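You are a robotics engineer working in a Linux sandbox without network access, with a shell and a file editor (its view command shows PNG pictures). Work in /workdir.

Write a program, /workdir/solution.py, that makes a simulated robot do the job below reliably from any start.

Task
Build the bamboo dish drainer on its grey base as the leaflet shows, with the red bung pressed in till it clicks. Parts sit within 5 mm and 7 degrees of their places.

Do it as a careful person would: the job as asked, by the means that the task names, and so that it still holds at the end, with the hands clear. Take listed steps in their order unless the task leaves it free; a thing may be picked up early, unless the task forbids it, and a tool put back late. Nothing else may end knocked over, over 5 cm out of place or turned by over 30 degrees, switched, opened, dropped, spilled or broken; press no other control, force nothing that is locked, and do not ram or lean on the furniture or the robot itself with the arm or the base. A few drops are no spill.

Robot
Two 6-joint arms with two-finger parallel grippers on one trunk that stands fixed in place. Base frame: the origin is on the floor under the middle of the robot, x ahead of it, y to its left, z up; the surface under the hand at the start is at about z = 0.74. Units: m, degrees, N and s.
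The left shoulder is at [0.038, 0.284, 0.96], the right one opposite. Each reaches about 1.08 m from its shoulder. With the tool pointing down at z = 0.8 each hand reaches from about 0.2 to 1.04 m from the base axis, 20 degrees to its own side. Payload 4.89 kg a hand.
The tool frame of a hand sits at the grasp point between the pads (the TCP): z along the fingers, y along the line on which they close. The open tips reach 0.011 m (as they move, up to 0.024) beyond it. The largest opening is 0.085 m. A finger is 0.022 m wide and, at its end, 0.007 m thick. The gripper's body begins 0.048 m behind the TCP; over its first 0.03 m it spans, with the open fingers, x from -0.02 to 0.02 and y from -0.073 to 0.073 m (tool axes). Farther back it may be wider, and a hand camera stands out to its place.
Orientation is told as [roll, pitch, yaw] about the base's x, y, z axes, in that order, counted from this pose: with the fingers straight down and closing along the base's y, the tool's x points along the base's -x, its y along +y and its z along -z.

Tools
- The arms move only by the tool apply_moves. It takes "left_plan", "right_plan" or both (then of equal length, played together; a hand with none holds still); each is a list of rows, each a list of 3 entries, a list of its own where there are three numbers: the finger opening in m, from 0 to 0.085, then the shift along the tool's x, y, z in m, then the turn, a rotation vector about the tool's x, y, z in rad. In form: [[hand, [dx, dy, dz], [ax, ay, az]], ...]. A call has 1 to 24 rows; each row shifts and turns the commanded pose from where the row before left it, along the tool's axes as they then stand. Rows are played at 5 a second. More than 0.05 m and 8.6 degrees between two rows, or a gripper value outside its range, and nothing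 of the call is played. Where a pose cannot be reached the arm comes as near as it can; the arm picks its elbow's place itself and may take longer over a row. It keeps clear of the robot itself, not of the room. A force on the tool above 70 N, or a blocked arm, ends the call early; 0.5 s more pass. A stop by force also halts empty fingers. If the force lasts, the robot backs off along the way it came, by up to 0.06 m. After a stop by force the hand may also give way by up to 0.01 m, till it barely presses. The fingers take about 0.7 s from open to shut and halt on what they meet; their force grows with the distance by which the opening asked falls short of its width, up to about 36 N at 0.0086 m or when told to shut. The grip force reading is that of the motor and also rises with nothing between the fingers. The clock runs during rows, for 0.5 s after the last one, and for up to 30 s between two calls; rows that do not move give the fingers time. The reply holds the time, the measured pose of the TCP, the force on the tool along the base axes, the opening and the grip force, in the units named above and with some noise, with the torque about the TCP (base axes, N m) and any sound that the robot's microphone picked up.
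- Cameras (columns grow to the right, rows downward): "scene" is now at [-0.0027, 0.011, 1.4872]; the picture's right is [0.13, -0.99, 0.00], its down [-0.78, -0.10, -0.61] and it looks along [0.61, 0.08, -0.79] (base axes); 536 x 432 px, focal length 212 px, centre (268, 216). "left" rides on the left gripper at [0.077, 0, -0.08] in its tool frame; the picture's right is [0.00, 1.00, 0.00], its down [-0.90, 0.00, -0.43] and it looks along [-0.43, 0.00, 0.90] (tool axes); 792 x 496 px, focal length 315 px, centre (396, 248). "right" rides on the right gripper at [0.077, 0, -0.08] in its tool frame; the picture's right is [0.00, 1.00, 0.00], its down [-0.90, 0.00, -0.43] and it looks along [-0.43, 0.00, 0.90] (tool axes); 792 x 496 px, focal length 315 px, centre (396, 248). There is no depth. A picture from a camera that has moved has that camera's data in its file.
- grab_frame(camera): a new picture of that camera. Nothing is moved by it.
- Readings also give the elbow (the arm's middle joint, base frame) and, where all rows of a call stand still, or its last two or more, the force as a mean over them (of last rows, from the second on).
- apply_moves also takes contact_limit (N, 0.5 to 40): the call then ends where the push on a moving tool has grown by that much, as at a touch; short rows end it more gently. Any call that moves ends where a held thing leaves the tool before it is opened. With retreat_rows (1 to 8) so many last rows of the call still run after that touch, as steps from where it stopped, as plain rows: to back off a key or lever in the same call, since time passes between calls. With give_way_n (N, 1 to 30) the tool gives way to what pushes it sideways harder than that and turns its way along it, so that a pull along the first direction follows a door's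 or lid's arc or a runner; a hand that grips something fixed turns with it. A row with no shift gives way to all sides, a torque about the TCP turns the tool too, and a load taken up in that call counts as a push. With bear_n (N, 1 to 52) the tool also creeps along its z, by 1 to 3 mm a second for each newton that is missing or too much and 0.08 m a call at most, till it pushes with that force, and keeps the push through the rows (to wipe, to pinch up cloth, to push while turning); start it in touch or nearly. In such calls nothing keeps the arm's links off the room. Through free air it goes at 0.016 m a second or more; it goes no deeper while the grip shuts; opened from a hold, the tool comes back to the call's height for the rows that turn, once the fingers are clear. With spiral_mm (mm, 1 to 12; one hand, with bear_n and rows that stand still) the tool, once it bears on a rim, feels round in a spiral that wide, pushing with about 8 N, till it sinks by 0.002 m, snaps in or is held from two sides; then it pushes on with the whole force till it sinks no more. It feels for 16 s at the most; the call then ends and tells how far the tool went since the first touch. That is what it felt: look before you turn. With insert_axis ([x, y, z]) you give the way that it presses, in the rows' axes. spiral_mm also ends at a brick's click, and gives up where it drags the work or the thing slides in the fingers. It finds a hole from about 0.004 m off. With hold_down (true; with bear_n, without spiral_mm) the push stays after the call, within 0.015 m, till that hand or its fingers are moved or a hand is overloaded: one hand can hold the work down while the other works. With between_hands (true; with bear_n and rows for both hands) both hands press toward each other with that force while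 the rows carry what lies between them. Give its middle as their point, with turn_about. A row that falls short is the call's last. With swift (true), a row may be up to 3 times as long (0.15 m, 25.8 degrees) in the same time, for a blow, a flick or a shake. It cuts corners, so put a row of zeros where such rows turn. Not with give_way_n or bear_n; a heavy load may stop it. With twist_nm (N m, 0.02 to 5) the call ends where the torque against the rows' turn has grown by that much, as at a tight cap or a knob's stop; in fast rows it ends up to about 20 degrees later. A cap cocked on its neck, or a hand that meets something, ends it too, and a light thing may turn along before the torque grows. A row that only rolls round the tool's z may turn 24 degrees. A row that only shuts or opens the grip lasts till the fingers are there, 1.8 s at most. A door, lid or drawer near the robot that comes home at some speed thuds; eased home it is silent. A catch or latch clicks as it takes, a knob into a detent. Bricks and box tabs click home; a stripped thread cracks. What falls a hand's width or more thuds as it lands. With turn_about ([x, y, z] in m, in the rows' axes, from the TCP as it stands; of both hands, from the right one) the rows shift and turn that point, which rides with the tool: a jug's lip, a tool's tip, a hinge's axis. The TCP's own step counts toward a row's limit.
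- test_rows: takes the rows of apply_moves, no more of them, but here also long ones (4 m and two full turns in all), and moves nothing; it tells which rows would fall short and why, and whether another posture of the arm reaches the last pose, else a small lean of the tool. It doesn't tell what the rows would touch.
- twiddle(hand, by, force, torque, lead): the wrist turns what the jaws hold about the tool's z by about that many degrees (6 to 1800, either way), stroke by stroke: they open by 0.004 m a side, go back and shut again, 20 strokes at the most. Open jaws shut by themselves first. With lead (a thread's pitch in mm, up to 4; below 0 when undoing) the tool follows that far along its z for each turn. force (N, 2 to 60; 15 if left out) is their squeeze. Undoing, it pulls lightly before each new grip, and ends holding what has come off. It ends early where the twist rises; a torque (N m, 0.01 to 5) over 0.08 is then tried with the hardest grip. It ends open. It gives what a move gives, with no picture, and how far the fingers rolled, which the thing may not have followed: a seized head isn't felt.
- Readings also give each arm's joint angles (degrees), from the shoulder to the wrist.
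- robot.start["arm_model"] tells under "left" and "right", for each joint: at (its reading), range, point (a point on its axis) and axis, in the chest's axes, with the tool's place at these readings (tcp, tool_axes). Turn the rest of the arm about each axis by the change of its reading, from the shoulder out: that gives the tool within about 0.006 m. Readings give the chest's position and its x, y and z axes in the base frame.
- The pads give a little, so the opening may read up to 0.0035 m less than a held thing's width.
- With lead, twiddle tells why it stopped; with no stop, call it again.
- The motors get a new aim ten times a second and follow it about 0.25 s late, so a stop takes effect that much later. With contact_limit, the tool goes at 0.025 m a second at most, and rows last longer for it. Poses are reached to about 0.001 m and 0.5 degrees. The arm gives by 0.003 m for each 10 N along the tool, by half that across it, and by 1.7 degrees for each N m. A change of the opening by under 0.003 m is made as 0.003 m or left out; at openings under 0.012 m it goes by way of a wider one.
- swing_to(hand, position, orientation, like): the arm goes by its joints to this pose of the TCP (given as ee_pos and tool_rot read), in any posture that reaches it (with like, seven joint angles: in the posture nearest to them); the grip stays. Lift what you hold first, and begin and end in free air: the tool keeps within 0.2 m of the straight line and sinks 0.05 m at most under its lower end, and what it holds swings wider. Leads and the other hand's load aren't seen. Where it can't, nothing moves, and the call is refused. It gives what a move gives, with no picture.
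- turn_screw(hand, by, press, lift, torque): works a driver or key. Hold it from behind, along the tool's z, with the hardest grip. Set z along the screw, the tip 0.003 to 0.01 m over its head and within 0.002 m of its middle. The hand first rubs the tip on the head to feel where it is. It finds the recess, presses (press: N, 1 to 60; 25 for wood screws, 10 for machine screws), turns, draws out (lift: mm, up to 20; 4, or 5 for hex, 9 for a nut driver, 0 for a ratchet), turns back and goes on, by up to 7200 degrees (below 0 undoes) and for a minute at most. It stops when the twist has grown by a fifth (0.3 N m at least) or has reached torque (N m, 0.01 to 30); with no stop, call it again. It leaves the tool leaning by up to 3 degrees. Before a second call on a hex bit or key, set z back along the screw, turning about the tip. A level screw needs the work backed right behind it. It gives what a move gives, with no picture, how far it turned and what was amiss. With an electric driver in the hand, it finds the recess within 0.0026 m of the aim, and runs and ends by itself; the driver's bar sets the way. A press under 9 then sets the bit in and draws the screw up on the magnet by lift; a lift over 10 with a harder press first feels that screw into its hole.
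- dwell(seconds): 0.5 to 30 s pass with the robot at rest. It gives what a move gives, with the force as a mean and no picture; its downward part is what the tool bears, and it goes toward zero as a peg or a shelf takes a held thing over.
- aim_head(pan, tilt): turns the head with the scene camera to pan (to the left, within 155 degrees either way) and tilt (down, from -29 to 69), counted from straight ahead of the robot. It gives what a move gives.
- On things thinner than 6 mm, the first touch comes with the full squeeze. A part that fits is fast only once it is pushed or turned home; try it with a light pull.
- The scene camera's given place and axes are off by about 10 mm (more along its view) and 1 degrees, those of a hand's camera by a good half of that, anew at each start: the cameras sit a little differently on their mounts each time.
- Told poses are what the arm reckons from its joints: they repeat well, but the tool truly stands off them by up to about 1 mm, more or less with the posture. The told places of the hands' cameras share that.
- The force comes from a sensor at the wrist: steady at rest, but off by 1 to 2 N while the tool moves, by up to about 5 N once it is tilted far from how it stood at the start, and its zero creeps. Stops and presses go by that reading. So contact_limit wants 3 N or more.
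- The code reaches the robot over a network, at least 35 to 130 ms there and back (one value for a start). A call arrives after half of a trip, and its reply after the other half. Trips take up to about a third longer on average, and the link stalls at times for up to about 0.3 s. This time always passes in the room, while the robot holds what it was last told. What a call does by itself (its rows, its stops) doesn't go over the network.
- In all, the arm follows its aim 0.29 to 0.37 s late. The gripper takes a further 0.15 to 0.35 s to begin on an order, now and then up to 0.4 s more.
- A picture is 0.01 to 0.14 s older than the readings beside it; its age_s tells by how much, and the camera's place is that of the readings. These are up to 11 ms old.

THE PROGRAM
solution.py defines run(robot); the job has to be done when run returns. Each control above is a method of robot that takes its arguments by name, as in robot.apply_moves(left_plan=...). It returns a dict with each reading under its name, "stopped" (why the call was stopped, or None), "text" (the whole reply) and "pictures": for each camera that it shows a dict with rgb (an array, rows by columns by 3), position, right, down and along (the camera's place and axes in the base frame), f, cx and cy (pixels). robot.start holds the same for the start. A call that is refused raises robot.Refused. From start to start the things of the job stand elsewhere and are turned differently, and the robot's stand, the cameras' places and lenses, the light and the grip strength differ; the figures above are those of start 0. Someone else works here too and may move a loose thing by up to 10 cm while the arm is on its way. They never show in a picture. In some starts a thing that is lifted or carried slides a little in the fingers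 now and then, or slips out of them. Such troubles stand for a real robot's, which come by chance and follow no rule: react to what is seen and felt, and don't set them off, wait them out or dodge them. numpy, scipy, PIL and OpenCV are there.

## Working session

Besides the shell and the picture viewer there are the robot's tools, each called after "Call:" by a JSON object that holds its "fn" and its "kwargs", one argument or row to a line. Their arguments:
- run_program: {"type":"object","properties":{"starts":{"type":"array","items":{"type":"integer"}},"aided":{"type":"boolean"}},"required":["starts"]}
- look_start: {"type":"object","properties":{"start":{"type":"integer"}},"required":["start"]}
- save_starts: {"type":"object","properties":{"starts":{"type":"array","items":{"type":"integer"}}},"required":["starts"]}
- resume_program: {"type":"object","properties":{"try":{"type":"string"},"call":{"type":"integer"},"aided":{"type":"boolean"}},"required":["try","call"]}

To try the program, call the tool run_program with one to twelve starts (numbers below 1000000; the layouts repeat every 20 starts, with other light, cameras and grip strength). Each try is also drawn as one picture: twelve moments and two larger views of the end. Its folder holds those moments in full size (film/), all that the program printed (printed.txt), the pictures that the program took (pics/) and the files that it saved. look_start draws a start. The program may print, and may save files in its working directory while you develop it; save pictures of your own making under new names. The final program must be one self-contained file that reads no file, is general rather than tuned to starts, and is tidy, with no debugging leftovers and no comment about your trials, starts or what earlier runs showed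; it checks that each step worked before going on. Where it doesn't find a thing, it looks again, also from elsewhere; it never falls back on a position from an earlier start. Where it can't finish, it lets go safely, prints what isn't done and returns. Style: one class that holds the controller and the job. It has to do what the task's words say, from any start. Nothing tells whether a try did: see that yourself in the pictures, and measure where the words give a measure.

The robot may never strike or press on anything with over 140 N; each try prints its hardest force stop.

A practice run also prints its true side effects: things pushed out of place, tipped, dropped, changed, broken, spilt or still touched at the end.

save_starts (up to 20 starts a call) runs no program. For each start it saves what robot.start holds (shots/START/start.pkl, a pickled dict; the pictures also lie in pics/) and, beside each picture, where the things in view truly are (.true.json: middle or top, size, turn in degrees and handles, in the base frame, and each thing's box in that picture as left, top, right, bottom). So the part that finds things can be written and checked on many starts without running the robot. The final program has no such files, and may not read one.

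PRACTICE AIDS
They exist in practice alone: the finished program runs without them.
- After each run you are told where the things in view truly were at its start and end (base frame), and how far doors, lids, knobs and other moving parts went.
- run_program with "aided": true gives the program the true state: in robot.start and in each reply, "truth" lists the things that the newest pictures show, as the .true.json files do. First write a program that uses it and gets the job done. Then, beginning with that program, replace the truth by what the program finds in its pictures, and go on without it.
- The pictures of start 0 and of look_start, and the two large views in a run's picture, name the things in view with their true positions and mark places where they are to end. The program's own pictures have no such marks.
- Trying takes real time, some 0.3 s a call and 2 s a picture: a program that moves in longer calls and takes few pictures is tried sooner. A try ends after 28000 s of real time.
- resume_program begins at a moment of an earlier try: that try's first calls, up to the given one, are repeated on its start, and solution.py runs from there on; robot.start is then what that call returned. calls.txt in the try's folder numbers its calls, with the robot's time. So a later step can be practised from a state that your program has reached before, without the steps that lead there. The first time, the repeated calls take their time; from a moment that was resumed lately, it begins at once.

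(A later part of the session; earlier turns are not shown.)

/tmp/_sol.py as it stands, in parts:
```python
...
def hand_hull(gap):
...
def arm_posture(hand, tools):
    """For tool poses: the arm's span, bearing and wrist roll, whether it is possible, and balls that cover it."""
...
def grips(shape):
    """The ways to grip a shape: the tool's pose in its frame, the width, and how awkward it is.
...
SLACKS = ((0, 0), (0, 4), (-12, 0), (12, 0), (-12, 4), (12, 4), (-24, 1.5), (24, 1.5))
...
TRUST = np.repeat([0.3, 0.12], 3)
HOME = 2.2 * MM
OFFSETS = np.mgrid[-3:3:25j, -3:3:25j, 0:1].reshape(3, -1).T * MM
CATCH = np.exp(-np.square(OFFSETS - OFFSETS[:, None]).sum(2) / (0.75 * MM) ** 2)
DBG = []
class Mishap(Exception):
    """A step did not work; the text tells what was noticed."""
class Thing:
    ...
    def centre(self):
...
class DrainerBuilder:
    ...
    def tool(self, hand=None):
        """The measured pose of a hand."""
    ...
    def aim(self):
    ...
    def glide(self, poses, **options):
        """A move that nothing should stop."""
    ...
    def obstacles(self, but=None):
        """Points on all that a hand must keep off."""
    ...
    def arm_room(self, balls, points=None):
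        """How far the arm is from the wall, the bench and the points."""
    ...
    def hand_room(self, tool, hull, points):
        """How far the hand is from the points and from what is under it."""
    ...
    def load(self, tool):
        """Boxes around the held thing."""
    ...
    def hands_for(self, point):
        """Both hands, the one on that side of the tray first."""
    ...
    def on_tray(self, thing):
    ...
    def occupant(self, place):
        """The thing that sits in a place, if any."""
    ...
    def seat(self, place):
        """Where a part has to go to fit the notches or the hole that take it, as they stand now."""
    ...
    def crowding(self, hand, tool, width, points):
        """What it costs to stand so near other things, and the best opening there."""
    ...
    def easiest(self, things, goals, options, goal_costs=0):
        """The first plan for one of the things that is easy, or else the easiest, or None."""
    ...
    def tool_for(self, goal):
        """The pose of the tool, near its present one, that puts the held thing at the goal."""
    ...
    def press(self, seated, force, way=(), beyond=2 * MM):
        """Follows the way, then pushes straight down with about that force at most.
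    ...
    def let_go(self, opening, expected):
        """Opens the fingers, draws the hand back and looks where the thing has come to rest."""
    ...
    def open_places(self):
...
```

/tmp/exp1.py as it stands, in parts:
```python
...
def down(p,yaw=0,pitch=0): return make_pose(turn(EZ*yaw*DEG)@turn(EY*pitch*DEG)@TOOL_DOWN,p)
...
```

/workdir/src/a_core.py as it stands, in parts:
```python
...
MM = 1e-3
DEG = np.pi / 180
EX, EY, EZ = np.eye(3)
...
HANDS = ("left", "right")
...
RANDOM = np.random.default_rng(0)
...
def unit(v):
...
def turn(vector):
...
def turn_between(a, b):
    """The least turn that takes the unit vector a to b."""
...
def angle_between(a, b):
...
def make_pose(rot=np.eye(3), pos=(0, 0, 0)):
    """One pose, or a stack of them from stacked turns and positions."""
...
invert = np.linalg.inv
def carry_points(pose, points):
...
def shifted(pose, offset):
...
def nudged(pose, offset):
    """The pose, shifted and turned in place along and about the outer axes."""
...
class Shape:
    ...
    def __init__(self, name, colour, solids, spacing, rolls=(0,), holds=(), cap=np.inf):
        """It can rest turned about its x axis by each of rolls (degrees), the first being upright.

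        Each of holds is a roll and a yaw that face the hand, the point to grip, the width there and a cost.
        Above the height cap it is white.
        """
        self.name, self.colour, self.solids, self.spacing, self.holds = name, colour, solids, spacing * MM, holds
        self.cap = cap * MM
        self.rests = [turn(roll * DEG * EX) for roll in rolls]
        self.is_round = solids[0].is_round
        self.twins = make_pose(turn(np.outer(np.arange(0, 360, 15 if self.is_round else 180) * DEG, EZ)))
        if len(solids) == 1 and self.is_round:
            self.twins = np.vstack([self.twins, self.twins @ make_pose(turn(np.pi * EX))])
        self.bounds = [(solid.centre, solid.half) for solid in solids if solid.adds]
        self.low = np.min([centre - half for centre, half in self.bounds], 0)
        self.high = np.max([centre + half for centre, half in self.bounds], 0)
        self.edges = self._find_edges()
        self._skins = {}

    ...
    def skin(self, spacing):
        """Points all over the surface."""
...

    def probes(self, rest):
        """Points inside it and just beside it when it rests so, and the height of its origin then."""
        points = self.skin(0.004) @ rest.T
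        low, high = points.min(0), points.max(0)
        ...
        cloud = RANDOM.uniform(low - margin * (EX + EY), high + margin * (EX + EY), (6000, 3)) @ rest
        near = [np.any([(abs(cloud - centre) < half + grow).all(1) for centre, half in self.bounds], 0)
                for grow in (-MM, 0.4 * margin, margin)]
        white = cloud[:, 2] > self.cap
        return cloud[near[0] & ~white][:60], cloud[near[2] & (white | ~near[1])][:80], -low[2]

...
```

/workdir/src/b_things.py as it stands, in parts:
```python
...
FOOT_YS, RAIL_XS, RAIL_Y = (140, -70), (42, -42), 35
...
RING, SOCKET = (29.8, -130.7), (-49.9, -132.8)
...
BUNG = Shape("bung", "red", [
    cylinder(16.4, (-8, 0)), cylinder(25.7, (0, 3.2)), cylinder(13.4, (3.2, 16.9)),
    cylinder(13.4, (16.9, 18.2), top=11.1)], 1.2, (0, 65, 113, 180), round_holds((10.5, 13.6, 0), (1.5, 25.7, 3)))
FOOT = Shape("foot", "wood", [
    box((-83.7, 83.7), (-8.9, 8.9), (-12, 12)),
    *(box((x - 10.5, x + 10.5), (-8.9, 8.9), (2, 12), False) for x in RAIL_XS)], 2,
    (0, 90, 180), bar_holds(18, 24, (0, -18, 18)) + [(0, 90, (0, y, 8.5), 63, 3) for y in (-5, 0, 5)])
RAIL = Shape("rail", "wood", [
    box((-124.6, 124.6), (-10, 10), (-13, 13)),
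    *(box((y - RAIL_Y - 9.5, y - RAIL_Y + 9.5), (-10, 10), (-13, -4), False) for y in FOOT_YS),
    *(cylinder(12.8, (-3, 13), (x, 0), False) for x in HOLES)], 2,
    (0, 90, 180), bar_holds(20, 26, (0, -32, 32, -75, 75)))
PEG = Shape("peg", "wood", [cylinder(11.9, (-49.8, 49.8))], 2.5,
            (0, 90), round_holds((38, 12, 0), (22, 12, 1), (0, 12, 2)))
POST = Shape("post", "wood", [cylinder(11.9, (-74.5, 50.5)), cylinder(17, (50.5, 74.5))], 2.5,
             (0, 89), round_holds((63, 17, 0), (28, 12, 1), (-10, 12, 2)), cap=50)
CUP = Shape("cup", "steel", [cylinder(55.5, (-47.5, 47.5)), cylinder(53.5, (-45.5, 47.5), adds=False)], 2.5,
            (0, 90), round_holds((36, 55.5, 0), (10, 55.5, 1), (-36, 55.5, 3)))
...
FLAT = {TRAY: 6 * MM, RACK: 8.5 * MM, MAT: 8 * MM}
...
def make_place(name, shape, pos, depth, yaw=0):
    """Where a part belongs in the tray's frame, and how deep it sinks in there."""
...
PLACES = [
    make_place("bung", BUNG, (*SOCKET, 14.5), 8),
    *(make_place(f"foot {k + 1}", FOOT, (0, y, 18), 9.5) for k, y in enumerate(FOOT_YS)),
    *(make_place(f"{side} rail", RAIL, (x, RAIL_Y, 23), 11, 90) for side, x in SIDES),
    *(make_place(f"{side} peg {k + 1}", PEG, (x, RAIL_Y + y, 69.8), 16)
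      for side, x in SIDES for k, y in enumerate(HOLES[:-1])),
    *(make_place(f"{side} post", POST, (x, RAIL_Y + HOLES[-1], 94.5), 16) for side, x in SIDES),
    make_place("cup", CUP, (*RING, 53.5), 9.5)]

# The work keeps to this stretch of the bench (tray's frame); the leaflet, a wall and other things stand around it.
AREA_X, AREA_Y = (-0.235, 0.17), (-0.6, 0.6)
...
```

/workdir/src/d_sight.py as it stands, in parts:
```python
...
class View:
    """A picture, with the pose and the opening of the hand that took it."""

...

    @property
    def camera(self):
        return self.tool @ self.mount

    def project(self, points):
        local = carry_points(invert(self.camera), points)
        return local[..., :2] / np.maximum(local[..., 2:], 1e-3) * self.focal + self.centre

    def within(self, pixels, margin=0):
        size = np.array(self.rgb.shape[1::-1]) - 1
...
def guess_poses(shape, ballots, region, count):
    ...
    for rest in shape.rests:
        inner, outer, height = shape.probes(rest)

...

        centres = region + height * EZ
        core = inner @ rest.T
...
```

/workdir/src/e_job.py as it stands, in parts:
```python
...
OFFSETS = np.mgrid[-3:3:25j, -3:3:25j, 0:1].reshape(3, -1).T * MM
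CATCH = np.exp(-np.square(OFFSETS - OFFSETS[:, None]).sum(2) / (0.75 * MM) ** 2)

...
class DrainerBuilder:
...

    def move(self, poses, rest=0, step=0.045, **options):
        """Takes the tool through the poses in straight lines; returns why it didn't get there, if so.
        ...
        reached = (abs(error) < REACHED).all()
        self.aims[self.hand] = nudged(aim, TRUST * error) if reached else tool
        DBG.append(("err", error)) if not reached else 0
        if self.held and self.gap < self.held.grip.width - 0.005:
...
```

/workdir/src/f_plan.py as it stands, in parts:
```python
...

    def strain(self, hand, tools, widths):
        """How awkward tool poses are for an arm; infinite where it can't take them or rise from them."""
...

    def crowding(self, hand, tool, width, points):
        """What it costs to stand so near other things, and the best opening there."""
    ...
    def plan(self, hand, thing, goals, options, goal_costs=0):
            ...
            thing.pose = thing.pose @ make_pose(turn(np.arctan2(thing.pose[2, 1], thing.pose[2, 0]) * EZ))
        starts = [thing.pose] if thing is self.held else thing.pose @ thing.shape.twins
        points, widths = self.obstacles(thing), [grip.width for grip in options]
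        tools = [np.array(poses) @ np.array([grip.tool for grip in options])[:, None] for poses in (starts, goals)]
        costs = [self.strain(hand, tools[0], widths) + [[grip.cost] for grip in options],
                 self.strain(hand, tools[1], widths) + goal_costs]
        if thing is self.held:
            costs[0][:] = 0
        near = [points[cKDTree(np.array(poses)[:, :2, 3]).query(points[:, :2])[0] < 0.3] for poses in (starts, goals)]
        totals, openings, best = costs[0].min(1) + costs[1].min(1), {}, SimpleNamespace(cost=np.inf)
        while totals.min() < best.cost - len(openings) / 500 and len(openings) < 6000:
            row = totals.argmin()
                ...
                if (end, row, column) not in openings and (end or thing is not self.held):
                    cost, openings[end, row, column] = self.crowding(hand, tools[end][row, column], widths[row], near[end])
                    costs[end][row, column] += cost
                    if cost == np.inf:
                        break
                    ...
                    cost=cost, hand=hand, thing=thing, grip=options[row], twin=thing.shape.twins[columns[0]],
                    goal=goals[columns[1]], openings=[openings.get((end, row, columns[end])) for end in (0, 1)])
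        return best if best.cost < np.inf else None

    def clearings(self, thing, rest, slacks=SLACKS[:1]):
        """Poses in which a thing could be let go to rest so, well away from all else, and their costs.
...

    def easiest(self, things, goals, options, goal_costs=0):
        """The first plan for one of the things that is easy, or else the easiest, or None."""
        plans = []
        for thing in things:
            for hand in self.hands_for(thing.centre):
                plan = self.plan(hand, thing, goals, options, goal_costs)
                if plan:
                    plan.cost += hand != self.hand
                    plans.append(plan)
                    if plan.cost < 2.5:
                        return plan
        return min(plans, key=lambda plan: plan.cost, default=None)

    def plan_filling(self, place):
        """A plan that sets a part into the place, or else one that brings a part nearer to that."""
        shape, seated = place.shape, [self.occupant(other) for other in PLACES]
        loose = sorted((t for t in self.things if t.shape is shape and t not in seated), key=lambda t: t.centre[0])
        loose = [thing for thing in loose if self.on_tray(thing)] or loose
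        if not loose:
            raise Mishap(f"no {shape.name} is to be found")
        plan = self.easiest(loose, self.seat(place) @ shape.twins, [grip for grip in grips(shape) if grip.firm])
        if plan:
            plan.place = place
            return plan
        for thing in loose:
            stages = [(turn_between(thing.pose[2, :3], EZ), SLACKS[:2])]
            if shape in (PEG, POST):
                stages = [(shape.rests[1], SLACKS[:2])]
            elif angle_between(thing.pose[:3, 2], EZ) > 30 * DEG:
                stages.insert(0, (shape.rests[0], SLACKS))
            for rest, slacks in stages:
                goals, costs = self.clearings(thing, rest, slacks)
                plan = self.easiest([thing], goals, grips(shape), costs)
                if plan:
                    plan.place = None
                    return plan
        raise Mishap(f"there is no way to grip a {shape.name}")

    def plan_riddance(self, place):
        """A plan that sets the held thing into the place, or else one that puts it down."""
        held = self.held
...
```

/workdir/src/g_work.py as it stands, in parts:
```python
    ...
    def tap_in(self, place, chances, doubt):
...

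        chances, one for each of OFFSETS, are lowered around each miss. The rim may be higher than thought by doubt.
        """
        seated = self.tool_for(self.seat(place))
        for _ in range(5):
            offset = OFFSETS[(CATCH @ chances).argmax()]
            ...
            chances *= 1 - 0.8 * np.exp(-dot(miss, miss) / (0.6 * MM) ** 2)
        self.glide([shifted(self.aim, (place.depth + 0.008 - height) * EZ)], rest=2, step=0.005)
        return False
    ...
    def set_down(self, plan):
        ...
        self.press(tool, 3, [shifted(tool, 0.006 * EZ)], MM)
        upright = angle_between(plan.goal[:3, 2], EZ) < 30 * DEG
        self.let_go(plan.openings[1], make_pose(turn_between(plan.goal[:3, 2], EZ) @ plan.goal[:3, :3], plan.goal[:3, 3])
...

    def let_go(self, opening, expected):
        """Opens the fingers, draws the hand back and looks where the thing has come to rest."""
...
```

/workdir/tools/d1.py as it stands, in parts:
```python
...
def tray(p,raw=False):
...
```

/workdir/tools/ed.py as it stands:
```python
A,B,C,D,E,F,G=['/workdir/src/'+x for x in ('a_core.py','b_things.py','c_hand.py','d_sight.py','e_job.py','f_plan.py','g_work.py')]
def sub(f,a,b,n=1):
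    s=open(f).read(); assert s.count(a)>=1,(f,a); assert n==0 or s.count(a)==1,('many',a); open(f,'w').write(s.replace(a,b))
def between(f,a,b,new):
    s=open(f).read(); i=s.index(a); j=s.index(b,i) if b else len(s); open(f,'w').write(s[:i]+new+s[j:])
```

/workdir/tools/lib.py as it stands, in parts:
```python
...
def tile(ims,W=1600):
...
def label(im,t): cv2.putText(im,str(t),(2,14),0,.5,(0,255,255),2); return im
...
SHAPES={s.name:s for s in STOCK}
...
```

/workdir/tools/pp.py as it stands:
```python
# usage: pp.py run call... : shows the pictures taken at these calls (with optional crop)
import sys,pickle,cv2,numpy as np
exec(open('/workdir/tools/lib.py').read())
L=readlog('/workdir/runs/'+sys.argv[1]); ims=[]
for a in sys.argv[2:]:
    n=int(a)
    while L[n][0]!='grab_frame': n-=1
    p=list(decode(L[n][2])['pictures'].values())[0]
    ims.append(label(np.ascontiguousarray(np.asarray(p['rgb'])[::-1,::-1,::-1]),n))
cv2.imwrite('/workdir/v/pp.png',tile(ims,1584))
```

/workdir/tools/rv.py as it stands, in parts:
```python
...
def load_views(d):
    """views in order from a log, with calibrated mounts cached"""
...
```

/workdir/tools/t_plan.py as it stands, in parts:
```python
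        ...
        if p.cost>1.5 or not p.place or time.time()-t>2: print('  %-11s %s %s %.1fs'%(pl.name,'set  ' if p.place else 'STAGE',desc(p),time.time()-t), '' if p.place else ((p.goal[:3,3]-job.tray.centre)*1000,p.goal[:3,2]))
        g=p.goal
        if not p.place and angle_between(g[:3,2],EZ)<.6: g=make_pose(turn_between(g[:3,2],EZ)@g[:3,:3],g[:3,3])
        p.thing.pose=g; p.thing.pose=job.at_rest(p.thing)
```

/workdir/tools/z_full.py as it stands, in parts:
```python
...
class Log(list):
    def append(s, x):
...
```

```bash
cd /workdir; python3 - <<'E'
exec(open('tools/ed.py').read())
sub(A,'''"""It can rest turned about its x axis by each of rolls (degrees), the first being upright.
''','''"""It can rest tipped over by each of rolls (degrees), the first being upright.
''')
sub(A,'''        self.rests = [turn(roll * DEG * EX) for roll in rolls]
        self.is_round = solids[0].is_round
''','''        self.is_round = solids[0].is_round
        self.tipping_axis = EY if self.is_round else EX
        self.rests = [turn(roll * DEG * self.tipping_axis) for roll in rolls]
''')
between(F,'    def strain(','    def crowding(','''    def stances(self, hand, poses, options):
        """For each grip of a thing in each pose: the tool's pose, and how awkward that is for the arm.

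        The cost is infinite where the arm can't take that pose or rise from it.
        """
        tools = np.reshape(poses, (-1, 4, 4)) @ np.array([grip.tool for grip in options])[:, None]
        costs = np.full(tools.shape[:2], np.inf)
        for grip, row, cost in zip(options, tools, costs):
            lean = angle_between(row[:, :3, 2], -EZ)
            lowest = (row[:, 2, :3] @ hand_hull(grip.width).corners.T).min(1) + row[:, 2, 3]
            keep = (lean < 68 * DEG) & (lowest > self.bench[2, 3] + MM)
            here, above = arm_posture(hand, row[keep]), arm_posture(hand, shifted(row[keep], 0.12 * EZ))
            room = self.arm_room(here.balls)
            strain = ((lean[keep] / (28 * DEG)) ** 2 + (here.roll / (130 * DEG)) ** 4
                      + np.maximum(above.span - 0.76, 0) / 0.02 + np.maximum(0.025 - room, 0) / 0.006)
            cost[keep] = np.where(here.possible & above.possible & (room > 0.006), strain, np.inf)
        return tools, costs + self.whim * RANDOM.random(costs.shape)

''')
between(F,'        starts = [thing.pose] if thing is self.held','        near = [','''        starts = [thing.pose] if thing is self.held else thing.pose @ thing.shape.twins
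        if thing is not self.held:
            options = list(itertools.compress(options, self.stances(hand, starts, options)[1].min(1) < np.inf))
        if not options:
            return None
        points = self.obstacles(thing)
        tools, costs = zip(*(self.stances(hand, poses, options) for poses in (starts, goals)))
        costs[0][:] = 0 if thing is self.held else costs[0] + [[grip.cost] for grip in options]
        costs[1][:] += goal_costs
''')
sub(F,'''                    cost, openings[end, row, column] = self.crowding(hand, tools[end][row, column], widths[row], near[end])
''','''                    cost, openings[end, row, column] = self.crowding(
                        hand, tools[end][row, column], options[row].width, near[end])
''')
sub(F,'''                    goal=goals[columns[1]], openings=[openings.get((end, row, columns[end])) for end in (0, 1)])
''','''                    goal=goals[columns[1]], choice=columns[1], place=None,
                    openings=[openings.get((end, row, columns[end])) for end in (0, 1)])
''')
between(F,'    def clearings(',None,'''    def easiest(self, things, goals, options, goal_costs=0):
        """The first plan for one of the things that is easy, or else the easiest, or None."""
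        plans = []
        for thing in things:
            for hand in [self.hand] if self.held else self.hands_for(thing.centre):
                plan = self.plan(hand, thing, goals, options, goal_costs)
                if plan:
                    plan.cost += hand != self.hand
                    plans.append(plan)
                    if plan.cost < 2.5:
                        return plan
        return min(plans, key=lambda plan: plan.cost, default=None)

    def clearings(self, thing, rest):
        """Spots well away from all else where a thing could rest so, as poses on the ground, and their costs.

        A rail can also be laid across the feet, which leaves room for a finger under it.
        """
        shape, (x, y) = thing.shape, np.mgrid[AREA_X[0]:AREA_X[1]:42j, AREA_Y[0]:AREA_Y[1]:120j]
        grid = carry_points(self.bench, np.dstack([x, y, 0 * x]))
        spots = grid[1:-1, 1:-1].reshape(-1, 3)
        spots[:, 2] = self.level(spots)
        edges = [carry_points(t.pose, t.shape.edges[0]) if t.shape in FLAT else t.points()
                 for t in self.things if t is not thing]
        tree = cKDTree(np.vstack(edges + [grid[0], grid[-1], grid[:, 0], grid[:, -1]])[:, :2])
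        footprint = np.linspace(shape.low, shape.high, 9) * (EZ if shape.is_round else EX) @ rest.T
        aside = spots[:, 1] - self.tray.centre[1]
        found = []
        for rot in turn(np.outer(np.arange(0, 360, 15) * DEG, EZ)):
            room = tree.query((spots[:, None] + footprint @ rot.T)[..., :2])[0].min(1) - shape.high[1]
            cost = np.maximum(0.045 - room, 0) / 0.012 + 2 * abs(aside) + np.where(room < 0.008, np.inf, 0)
            for zone in (aside < -0.2, abs(aside) <= 0.2, aside > 0.2):
                spot = np.flatnonzero(zone)[cost[zone].argmin()]
                found.append((make_pose(rot, spots[spot]), cost[spot]))
        if shape is RAIL and all(self.occupant(place) for place in PLACES if place.shape is FOOT):
            found += [(pose, 2) for pose in self.tray.pose @ ACROSS_FEET @ RAIL.twins]
        return map(np.array, zip(*found))

    def outlook(self, shape, poses):
        """How awkward it will be to set a part in from each of these poses."""
        place = next(place for place in self.open_places() + PLACES if place.shape is shape)
        options, best = firm_grips(shape), 20 + 8 * angle_between(poses[:, :3, 2], EZ)
        for hand in HANDS:
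            taking = self.stances(hand, poses[:, None] @ shape.twins, options)[1].reshape(len(options), len(poses), -1)
            setting = self.stances(hand, self.tray.pose @ place.pose @ shape.twins, options)[1]
            best = np.minimum(best, (taking.min(2).T + setting.min(1) + [grip.cost for grip in options]).min(1))
        return best

    def plan_staging(self, thing, options):
        """A plan that puts a thing down so that it is as easy as can be to set in from there, or None.

        It may be let go some degrees askew or some mm high, and then rights itself.
        """
        shape, found = thing.shape, []
        for rest in shape.rests[shape in (PEG, POST):]:
            grounds, costs = self.clearings(thing, rest)
            resting = grounds @ shape.on_ground(rest)
            costs = costs + self.outlook(shape, resting)
            for (tilt, drop), flip in itertools.product(SLACKS, (np.eye(4), make_pose(turn(np.pi * EZ)))):
                pose = shifted(shape.on_ground(turn(tilt * DEG * shape.tipping_axis) @ rest), drop * MM * EZ)
                if abs(tilt) < 15 or rest is shape.rests[0]:
                    found.append((grounds @ pose @ flip, costs + (abs(tilt) / 10 + drop / 4) ** 2, resting))
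        goals, costs, resting = (np.concatenate(column) for column in zip(*found))
        plan = self.easiest([thing], goals, options, costs)
        if plan:
            plan.resting = resting[plan.choice]
        return plan

    def plan_filling(self, place):
        """A plan that sets a part into the place, or else one that brings a part nearer to that."""
        shape, seated = place.shape, [self.occupant(other) for other in PLACES]
        loose = sorted((t for t in self.things if t.shape is shape and t not in seated), key=lambda t: t.centre[0])
        loose = [thing for thing in loose if self.on_tray(thing)] or loose
        if not loose:
            raise Mishap(f"no {shape.name} is to be found")
        plan = self.easiest(loose, self.seat(place) @ shape.twins, firm_grips(shape))
        if plan:
            plan.place = place
            return plan
        for thing in loose:
            plan = self.plan_staging(thing, grips(shape))
            if plan:
                return plan
        raise Mishap(f"there is no way to grip a {shape.name}")

    def plan_riddance(self, place):
        """A plan that sets the held thing into the place, or else one that puts it down."""
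        held = self.held
        options = [SimpleNamespace(tool=invert(held.pose), width=held.grip.width, cost=0)]
        if place and place.shape is held.shape and held.grip.firm:
            plan = self.easiest([held], self.seat(place) @ held.shape.twins, options)
            if plan:
                plan.place = place
                return plan
        plan = self.plan_staging(held, options)
        if not plan:
            raise Mishap(f"there is nowhere to put the {held.shape.name}")
        return plan
''')
sub(A,'''    def probes(self, rest):
        """Points inside it and just beside it when it rests so, and the height of its origin then."""''','''    def on_ground(self, rot):
        """Its pose when it is turned so and touches level ground at height zero."""
        return make_pose(rot, -(self.skin(0.002) @ rot[2]).min() * EZ)

    def probes(self, rest):
        """Points inside it and just beside it when it rests so."""''')
sub(A,"[:80], -low[2]","[:80]")
sub(D,"inner, outer, height = shape.probes(rest)","inner, outer = shape.probes(rest)")
sub(D,"centres = region + height * EZ","centres = region + shape.on_ground(rest)[:3, 3]")
sub(B,'''    make_place("cup", CUP, (*RING, 53.5), 9.5)]
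''','''    make_place("cup", CUP, (*RING, 53.5), 9.5)]
ACROSS_FEET = make_pose(turn(90 * DEG * EZ), np.array([0, RAIL_Y, 30]) * MM)
''')
open(C,'a').write('''

def firm_grips(shape):
    return [grip for grip in grips(shape) if grip.firm]
''')
between(G,'        upright = angle_between(plan.goal','    def let_go','''        self.let_go(plan.openings[1], plan.resting)

''')
# aim after a press
sub(E,'''        self.aims[self.hand] = nudged(aim, TRUST * error) if reached else tool
''','''        pressing = "contact_limit" in options and not stopped
        self.aims[self.hand] = nudged(aim, TRUST * error) if reached else aim if pressing else tool
''')
between(G,'        seated = self.tool_for(self.seat(place))\n        for _ in range(5)','        self.glide([shifted(self.aim, (place.depth + 0.008','''        seated, unloaded = self.tool_for(self.seat(place)), self.force
        for _ in range(5):
            offset = OFFSETS[(CATCH @ chances).argmax()]
            start = shifted(seated, offset + (place.depth + 2.5 * MM + doubt) * EZ)
            level = shifted(self.aim, max(start[2, 3] - self.aim[2, 3], 0) * EZ)
            DBG.append(("aim", offset))
            height = self.press(seated, 7, [level, shifted(start, (level - start)[2, 3] * EZ), start, start])
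            if HOME < height < place.depth + MM + doubt:
                height = self.press(seated, 10, beyond=3 * MM)
            if place.shape is BUNG and height < place.depth - 0.3 * MM + doubt and not self.clicked:
                height = self.press(seated, 32, beyond=0.011)
            if self.clicked or height < (0 if place.shape is BUNG else HOME):
                return True
            miss, push = (OFFSETS - (self.tool() - seated)[:3, 3])[:, :2], (self.force - unloaded)[:2]
            if np.linalg.norm(push) > 1.8 and height < place.depth + MM:
                chances *= np.exp(np.clip(miss @ unit(push) / (0.6 * MM), -2, 1))
            else:
                chances *= 1 - 0.9 * np.exp(-(np.linalg.norm(miss, axis=1) / (0.75 * MM)) ** 4)
''')
sub(G,'''        chances, one for each of OFFSETS, are lowered around each miss. The rim may be higher than thought by doubt.
''','''        chances, one for each of OFFSETS, fall around each miss and rise on the side to which a rim's
        chamfer pushes. The rim may be higher than thought by doubt.
''')
sub(E,'''    def move(self, poses''','''    @property
    def force(self):
        return np.array(self.readings[self.hand + "_force"])

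    @property
    def clicked(self):
        return self.readings.get("heard") == "snap"

    def move(self, poses''')
sub(E,"(0.75 * MM) ** 2)","(0.9 * MM) ** 2)")
sub('tools/t_plan.py','''        g=p.goal
        if not p.place and angle_between(g[:3,2],EZ)<.6: g=make_pose(turn_between(g[:3,2],EZ)@g[:3,:3],g[:3,3])
''','''        g=p.goal if p.place else p.resting
        if not p.place: print('      rests',g[:3,2])
''')
E
export OMP_NUM_THREADS=1; (python3 tools/t_survey.py 0 > /tmp/s0.txt 2>&1 &  python3 tools/t_survey.py 1 > /tmp/s1.txt 2>&1; wait); cat /tmp/s0.txt /tmp/s1.txt | cut -c1-200
```

```text
0 20 {} maxerr [0.27 0.74 0.87] {'mat': 0.91, 'rail': 0.97, 'foot': 0.97, 'rack': 0.82, 'post': 0.95, 'peg': 0.93, 'cup': 0.83, 'bung': 0.77}
     bung 0.77 552 [-196.93 -428.31   12.16] [-0.91 -0.05 -0.41] right
2 25 {} maxerr [0.58 0.58 1.1 ] {'mat': 0.86, 'rail': 0.95, 'foot': 0.96, 'rack': 0.88, 'peg': 0.94, 'post': 0.95, 'cup': 0.89, 'bung': 0.87}
4 24 {} maxerr [1.06 0.53 0.74] {'mat': 0.89, 'rail': 0.97, 'foot': 0.98, 'rack': 0.8, 'peg': 0.92, 'post': 0.95, 'cup': 0.83, 'bung': 0.87}
12 26 {} maxerr [1.22 1.19 0.91] {'mat': 0.84, 'rail': 0.95, 'foot': 0.98, 'rack': 0.76, 'post': 0.96, 'peg': 0.91, 'cup': 0.83, 'bung': 0.73}
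     bung 0.73 569 [  88.32 -460.87   10.77] [-0.05 -0.93 -0.36] right
16 27 {} maxerr [0.78 0.68 0.9 ] {'mat': 0.89, 'rail': 0.96, 'foot': 0.98, 'rack': 0.83, 'post': 0.98, 'peg': 0.94, 'cup': 0.84, 'bung': 0.9}
3 23 {} maxerr [0.93 0.63 0.58] {'mat': 0.73, 'rail': 0.95, 'foot': 0.95, 'rack': 0.83, 'peg': 0.93, 'post': 0.96, 'cup': 0.86, 'bung': 0.87}
7 24 {} maxerr [1.   1.1  0.83] {'mat': 0.9, 'rail': 0.94, 'foot': 0.96, 'rack': 0.84, 'post': 0.98, 'peg': 0.94, 'cup': 0.92, 'bung': 0.94}
15 25 {} maxerr [1.24 0.7  1.39] {'mat': 0.85, 'rail': 0.96, 'foot': 0.96, 'rack': 0.86, 'post': 0.98, 'peg': 0.92, 'cup': 0.89, 'bung': 0.92}
17 27 {} maxerr [0.45 0.93 0.87] {'mat': 0.92, 'rail': 0.97, 'foot': 0.99, 'rack': 0.85, 'post': 0.96, 'peg': 0.96, 'bung': 0.84, 'cup': 0.73}
     cup 0.73 766 [-183.43 -368.74   52.77] [-0.29  0.    0.96] right
19 26 {} maxerr [0.89 0.52 0.76] {'mat': 0.9, 'rail': 0.99, 'foot': 0.98, 'rack': 0.7, 'post': 0.99, 'peg': 0.97, 'cup': 0.9, 'bung': 0.88}
```

```bash
cd /workdir; export OMP_NUM_THREADS=1; (python3 tools/t_plan.py 0 12 3 15 16 > /tmp/s0.txt 2>&1 &  python3 tools/t_plan.py 7 17 19 4 2 > /tmp/s1.txt 2>&1; wait); cat /tmp/s0.txt /tmp/s1.txt | cut -c1-220
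```

```text
start 0
  bung        STAGE left  c13.0 w14 gc2.5 open [28, 28] | lean  9 roll -120 span 0.70 | lean 40 roll    8 span 0.27 3.5s (array([-165.86,    4.96,   11.61]), array([ 0.88, -0.23,  0.42]))
      rests [ 0.88 -0.23  0.42]
  bung        set   left  c6.3 w14 gc2.0 open [28, 28] | lean 50 roll    3 span 0.63 | lean 15 roll   32 span 0.52 0.3s 
  foot 1      set   left  c0.0 w18 gc0.0 open [32, 32] | lean  0 roll  -14 span 0.41 | lean  0 roll    4 span 0.48 3.2s 
  far rail    set   left  c0.1 w20 gc0.0 open [34, 34] | lean  0 roll  -25 span 0.44 | lean  0 roll  -77 span 0.56 3.2s 
  far peg 1   set   right c1.6 w12 gc0.0 open [26, 26] | lean 15 roll    4 span 0.41 | lean 15 roll    8 span 0.72 0.6s 
  cup         set   right c0.0 w56 gc0.0 open [70, 70] | lean  0 roll    7 span 0.40 | lean  0 roll    7 span 0.62 3.6s 
start 3
  bung        set   right c2.2 w14 gc0.7 open [28, 28] | lean  0 roll   -6 span 0.39 | lean  0 roll   -6 span 0.51 0.4s 
  foot 2      STAGE left  c3.8 w63 gc3.7 open [77, 77] | lean  0 roll   68 span 0.42 | lean  0 roll   29 span 0.42 6.5s (array([-175.74,   -4.83,   12.  ]), array([0., 0., 1.]))
      rests [0. 0. 1.]
  far peg 1   set   right c1.6 w12 gc0.0 open [26, 26] | lean 15 roll   -8 span 0.41 | lean 15 roll   -5 span 0.69 0.2s 
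start 12
there is no way to grip a bung
start 15
  bung        set   left  c1.5 w14 gc1.0 open [28, 28] | lean  0 roll  -47 span 0.65 | lean  0 roll  -10 span 0.57 0.7s 
start 16
  bung        set   right c2.2 w14 gc0.7 open [28, 28] | lean  0 roll  -37 span 0.28 | lean  0 roll    3 span 0.50 0.3s 
  far peg 1   set   right c1.6 w12 gc0.0 open [26, 26] | lean 15 roll    5 span 0.37 | lean 15 roll  -10 span 0.69 0.2s 
start 2
  bung        set   right c2.2 w14 gc0.7 open [28, 28] | lean  0 roll   36 span 0.58 | lean  0 roll  -12 span 0.50 0.6s 
  foot 1      set   left  c1.0 w18 gc0.0 open [32, 32] | lean  0 roll  -10 span 0.36 | lean  0 roll    4 span 0.44 3.2s 
  far rail    set   left  c0.1 w20 gc0.0 open [34, 34] | lean  0 roll  -27 span 0.39 | lean  0 roll  -76 span 0.52 3.0s 
  far peg 1   set   right c1.6 w12 gc0.0 open [26, 26] | lean 15 roll   -4 span 0.33 | lean 15 roll  -10 span 0.69 0.6s 
  cup         set   right c0.0 w56 gc0.0 open [70, 70] | lean  0 roll    3 span 0.38 | lean  0 roll    6 span 0.58 3.1s 
start 4
  bung        set   left  c3.8 w14 gc2.0 open [28, 28] | lean 15 roll  -37 span 0.69 | lean 15 roll   41 span 0.57 1.1s 
start 7
  bung        STAGE left  c13.7 w26 gc5.5 open [40, 40] | lean 37 roll  124 span 0.57 | lean 10 roll    6 span 0.38 4.0s (array([-165.86,   -4.79,   11.61]), array([ 0.78, -0.45,  0.42]))
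      rests [ 0.78 -0.45  0.42]
  bung        set   left  c6.3 w14 gc2.0 open [28, 28] | lean 50 roll    2 span 0.67 | lean 15 roll   -7 span 0.54 0.2s 
  near rail   set   left  c4.4 w20 gc1.0 open [34, 34] | lean 20 roll  -26 span 0.30 | lean 20 roll  -71 span 0.45 0.4s 
start 17
  bung        set   right c2.3 w14 gc0.7 open [28, 28] | lean  0 roll  -46 span 0.47 | lean  0 roll  -52 span 0.63 0.4s 
  foot 2      STAGE left  c38.7 w63 gc5.5 open [77, 77] | lean 15 roll   66 span 0.54 | lean 15 roll   21 span 0.43 4.7s (array([-175.74,   -4.87,    8.9 ]), array([ 1., -0.,  0.]))
      rests [ 1. -0.  0.]
  foot 2      STAGE left  c11.3 w63 gc5.5 open [77, 77] | lean 60 roll    7 span 0.73 | lean 30 roll   22 span 0.37 5.1s (array([-175.74,   -4.87,   12.  ]), array([0., 0., 1.]))
      rests [0. 0. 1.]
  far peg 1   set   left  c2.2 w12 gc0.0 open [26, 26] | lean 15 roll  -13 span 0.77 | lean 15 roll    5 span 0.58 0.7s 
  far peg 4   set   right c1.8 w12 gc0.0 open [26, 26] | lean 15 roll    0 span 0.49 | lean 15 roll   32 span 0.74 0.2s 
start 19
  bung        set   right c2.2 w14 gc0.7 open [28, 28] | lean  0 roll    4 span 0.57 | lean  0 roll    3 span 0.50 0.4s 
  far peg 1   set   right c1.6 w12 gc0.0 open [26, 26] | lean 15 roll   -6 span 0.39 | lean 15 roll  -10 span 0.69 0.2s 
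```

```bash
cd /workdir; cat tools/rv.py; python3 tools/zoom.py 008_start12 '(668,-440,752)' 160
```

```text
exec(open('/workdir/tools/lib.py').read())
def load_views(d):
    """views in order from a log, with calibrated mounts cached"""
    L=readlog(d); c=d+'/cal.pkl'
    r=Replay(d); job=DrainerBuilder(r)
    last=L[0][2]; views=[]
    for n,kw,rep in L[1:]:
        if n=='grab_frame':
            h=kw['camera']
            if h!='scene': views.append(View(decode(rep)['pictures'][h],job.mounts[h],h,toolof(last,h),last[h+'_finger_gap']))
        else: last=rep
    job.find_tray()
    if os.path.exists(c): tp,m=pickle.load(open(c,'rb'))
    else:
        it=iter([views[:3],views[3:6]])
        job.use=lambda h:setattr(job,'hand',h); job.look_around=lambda *a:next(it)
        job.calibrate_cameras(); tp,m=job.tray.pose,job.mounts; pickle.dump((tp,m),open(c,'wb'))
    job.tray.pose=tp
    if hasattr(job,'bench'): job.bench=tp.copy()
    for h in HANDS: job.mounts[h][:]=m[h]
    return job,views
def do_survey(job,views,y):
    job.use=lambda h:setattr(job,'hand',h); job.look_around=lambda *a:views
    job.survey(carry_points(job.tray.pose,(-.04,y,0)))
RUNS=sorted(glob.glob('/workdir/runs/00[78]_start*'),key=lambda d:int(d.split('start')[1]))
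[(27, 353), (25, 445), (3, 449), (23, 523), (16, 797)]
```

```bash
cd /workdir; cat > /tmp/q.py <<'E'
exec(open('tools/rv.py').read())
d='runs/008_start12'
job,views=load_views(d)
job.things=[job.tray]+[Thing(SHAPES[n],p) for n,p in pickle.load(open(d+'/things.pkl','rb'))[1:]]
b=[t for t in job.things if t.shape is BUNG][0]; print(b.centre*1000, job.tray.centre*1000)
for t in job.things:
    if np.linalg.norm(t.centre-b.centre)<.2: print(t.shape.name,(t.centre-b.centre)*1000)
b.pose = b.pose @ make_pose(turn(np.arctan2(b.pose[2, 1], b.pose[2, 0]) * EZ))
pts=job.obstacles(b)
for h in HANDS:
    G=grips(BUNG); tools,c=job.stances(h,b.pose@BUNG.twins,G)
    print(h,np.isfinite(c).sum())
    res=[]
    for i,j in zip(*np.nonzero(np.isfinite(c))):
        if j%12==0: res.append((job.hand_room(tools[i,j],hand_hull(G[i].width),pts)*1000,job.hand_room(tools[i,j],hand_hull(round(G[i].width+.005,4)),pts)*1000,c[i,j],G[i].width*1000,G[i].cost,j,angle_between(tools[i,j][:3,2],-EZ)/DEG))
    print(np.array(sorted(res)[::-1][:8]))
E
python3 /tmp/q.py; python3 tools/zoom.py 008_start12 '(718,-455,752)' 200 27 25 3
```

```text
[ 768.54 -353.53  750.56] [679.97 107.6  739.79]
rack [-117.98  145.94  -10.76]
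post [-15.78  66.06  72.23]
peg [-61.7  118.08  47.53]
peg [-109.63  120.3    47.53]
peg [-11.23 166.2   47.53]
peg [-13.31 116.17  47.53]
peg [-63.71  67.85  47.53]
peg [-59.76 168.03  47.53]
peg [-112.06   69.99   47.53]
bung [0. 0. 0.]
left 0
[]
right 86
[[ 5.9   5.9   0.32 25.7   7.5   0.    5.95]
 [ 5.85  6.19  0.91 25.7   7.5   0.   20.95]
 [ 5.62  5.98  0.32 25.7   7.    0.    5.95]
 [ 5.48  5.85  0.32 25.7   6.8   0.    5.95]
 [ 4.93  5.3   0.33 25.7   7.5   0.    5.95]
 [ 4.76  5.12  0.33 25.7   6.8   0.    5.95]
 [ 3.82  4.16  0.91 25.7   6.8   0.   20.95]
 [ 3.65  4.01  0.32 25.7   6.    0.    5.95]]
```

View /workdir/v/pp.png

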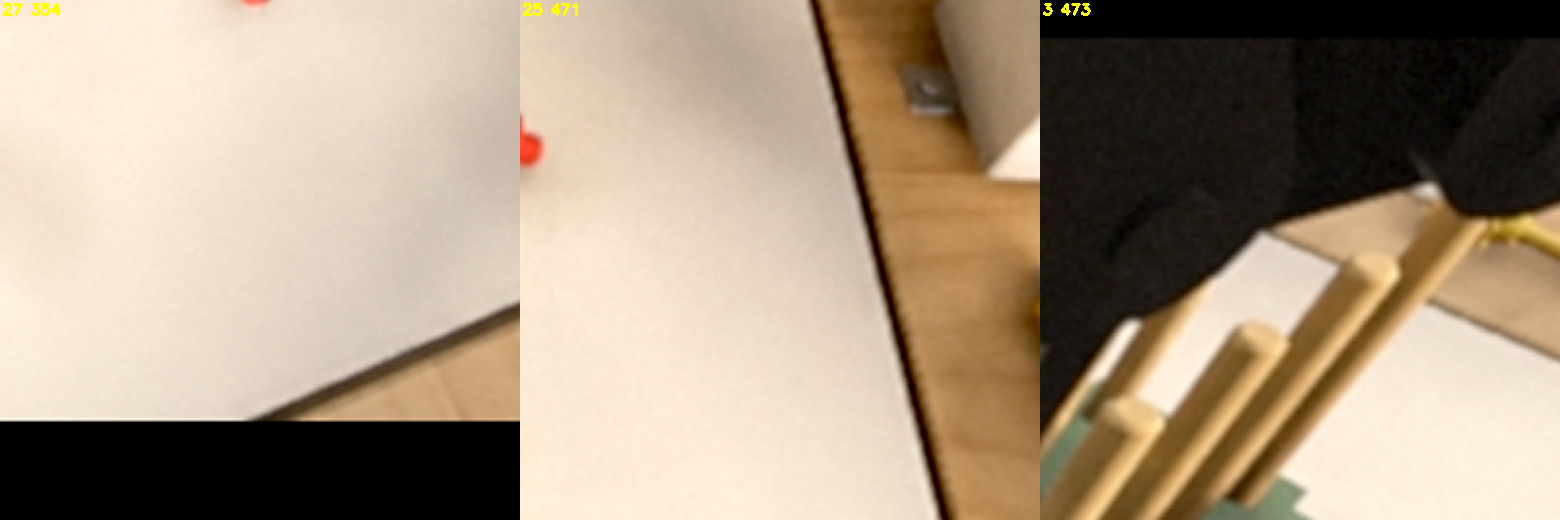

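```bash
cd /workdir; cat >> /tmp/q.py <<'E'
oc=job.crowding; N=[]
def cr(hand,tool,w,p):
    r=oc(hand,tool,w,p); N.append((hand,tool[:3,3].copy(),w,r,job.hand_room(tool,hand_hull(w),p),job.arm_room(arm_posture(hand,tool).balls,p))); return r
job.crowding=cr
print(job.plan_staging(b,grips(BUNG)),len(N))
for n in N[::max(1,len(N)//25)]: print(n[0],n[1]*1000,n[2],n[3],'%.1f %.1f'%(n[4]*1000,n[5]*1000))
E
python3 /tmp/q.py | tail -32
```

```text
 [ 3.82  4.16  0.91 25.7   6.8   0.   20.95]
 [ 3.65  4.01  0.32 25.7   6.    0.    5.95]]
None 86
right [ 767.4  -373.05  767.  ] 0.0136 (inf, 0.085) 0.0 -57.3
right [ 768.06 -361.76  767.46] 0.0257 (inf, 0.085) 0.0 -50.8
right [ 768.35 -356.79  767.98] 0.0257 (inf, 0.085) 0.0 -46.7
right [ 768.64 -351.83  768.5 ] 0.0257 (inf, 0.085) 0.0 -42.5
right [ 768.14 -360.48  769.61] 0.0257 (inf, 0.085) 0.0 -49.7
right [ 763.12 -354.65  771.37] 0.0257 (inf, 0.085) 0.0 -40.4
right [ 768.54 -353.53  770.33] 0.0257 (inf, 0.085) 0.0 -43.8
right [ 768.34 -357.02  768.64] 0.0257 (inf, 0.085) 0.0 6.2
right [ 768.08 -361.47  767.58] 0.0257 (inf, 0.085) 0.0 -53.2
right [ 768.36 -356.71  768.67] 0.0257 (inf, 0.085) 2.5 -21.9
right [ 764.14 -349.03  770.78] 0.0257 (inf, 0.085) 0.0 -34.0
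right [ 768.92 -347.16  767.07] 0.0257 (inf, 0.085) 0.0 14.7
right [ 767.8  -366.16  768.94] 0.0257 (inf, 0.085) 0.0 -44.9
right [ 767.94 -363.85  768.31] 0.0257 (inf, 0.085) 0.0 -54.6
right [ 768.44 -355.21  772.03] 0.0257 (inf, 0.085) 5.8 -23.2
right [ 768.85 -348.33  769.28] 0.0257 (inf, 0.085) 0.0 13.6
right [ 768.54 -353.53  770.33] 0.0257 (inf, 0.085) 5.5 -43.8
right [ 773.83 -359.24  770.93] 0.0257 (inf, 0.085) 1.6 3.3
right [ 768.34 -357.02  768.64] 0.0257 (inf, 0.085) 0.0 6.2
right [ 768.63 -352.09  767.85] 0.0257 (inf, 0.085) 0.0 10.4
right [ 768.92 -347.16  767.07] 0.0257 (inf, 0.085) 0.0 14.7
right [ 767.8  -366.16  768.94] 0.0257 (inf, 0.085) 0.0 -44.9
right [ 762.62 -358.58  770.93] 0.0257 (inf, 0.085) 0.0 10.0
right [ 768.62 -352.14  768.55] 0.0257 (inf, 0.085) 0.0 60.5
right [ 768.55 -353.45  771.98] 0.0257 (inf, 0.085) 0.0 60.0
right [ 768.75 -349.96  769.76] 0.0257 (inf, 0.085) 0.0 62.4
right [ 769.04 -345.03  767.8 ] 0.0257 (inf, 0.085) 0.0 17.0
right [ 769.04 -345.03  767.8 ] 0.0257 (inf, 0.085) 0.0 17.0
right [ 769.29 -340.77  764.63] 0.0257 (inf, 0.085) 0.0 -43.5
```

```bash
cd /workdir; cat > /tmp/q.py <<'E'
exec(open('tools/lib.py').read())
ims=[]
for k in range(20):
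    st=pickle.load(open(f'shots/{k}/start.pkl','rb')); p=st['pictures']['scene']
    im=np.asarray(p['rgb'])[60:330,296:,::-1]
    ims.append(label(cv2.resize(im,None,fx=1.3,fy=1.3),k))
cv2.imwrite('v/a.png',tile(ims,1560))
E
python3 /tmp/q.py; python3 tools/pp.py 008_start12 23 25 27 3
```

```text
(no output)
```

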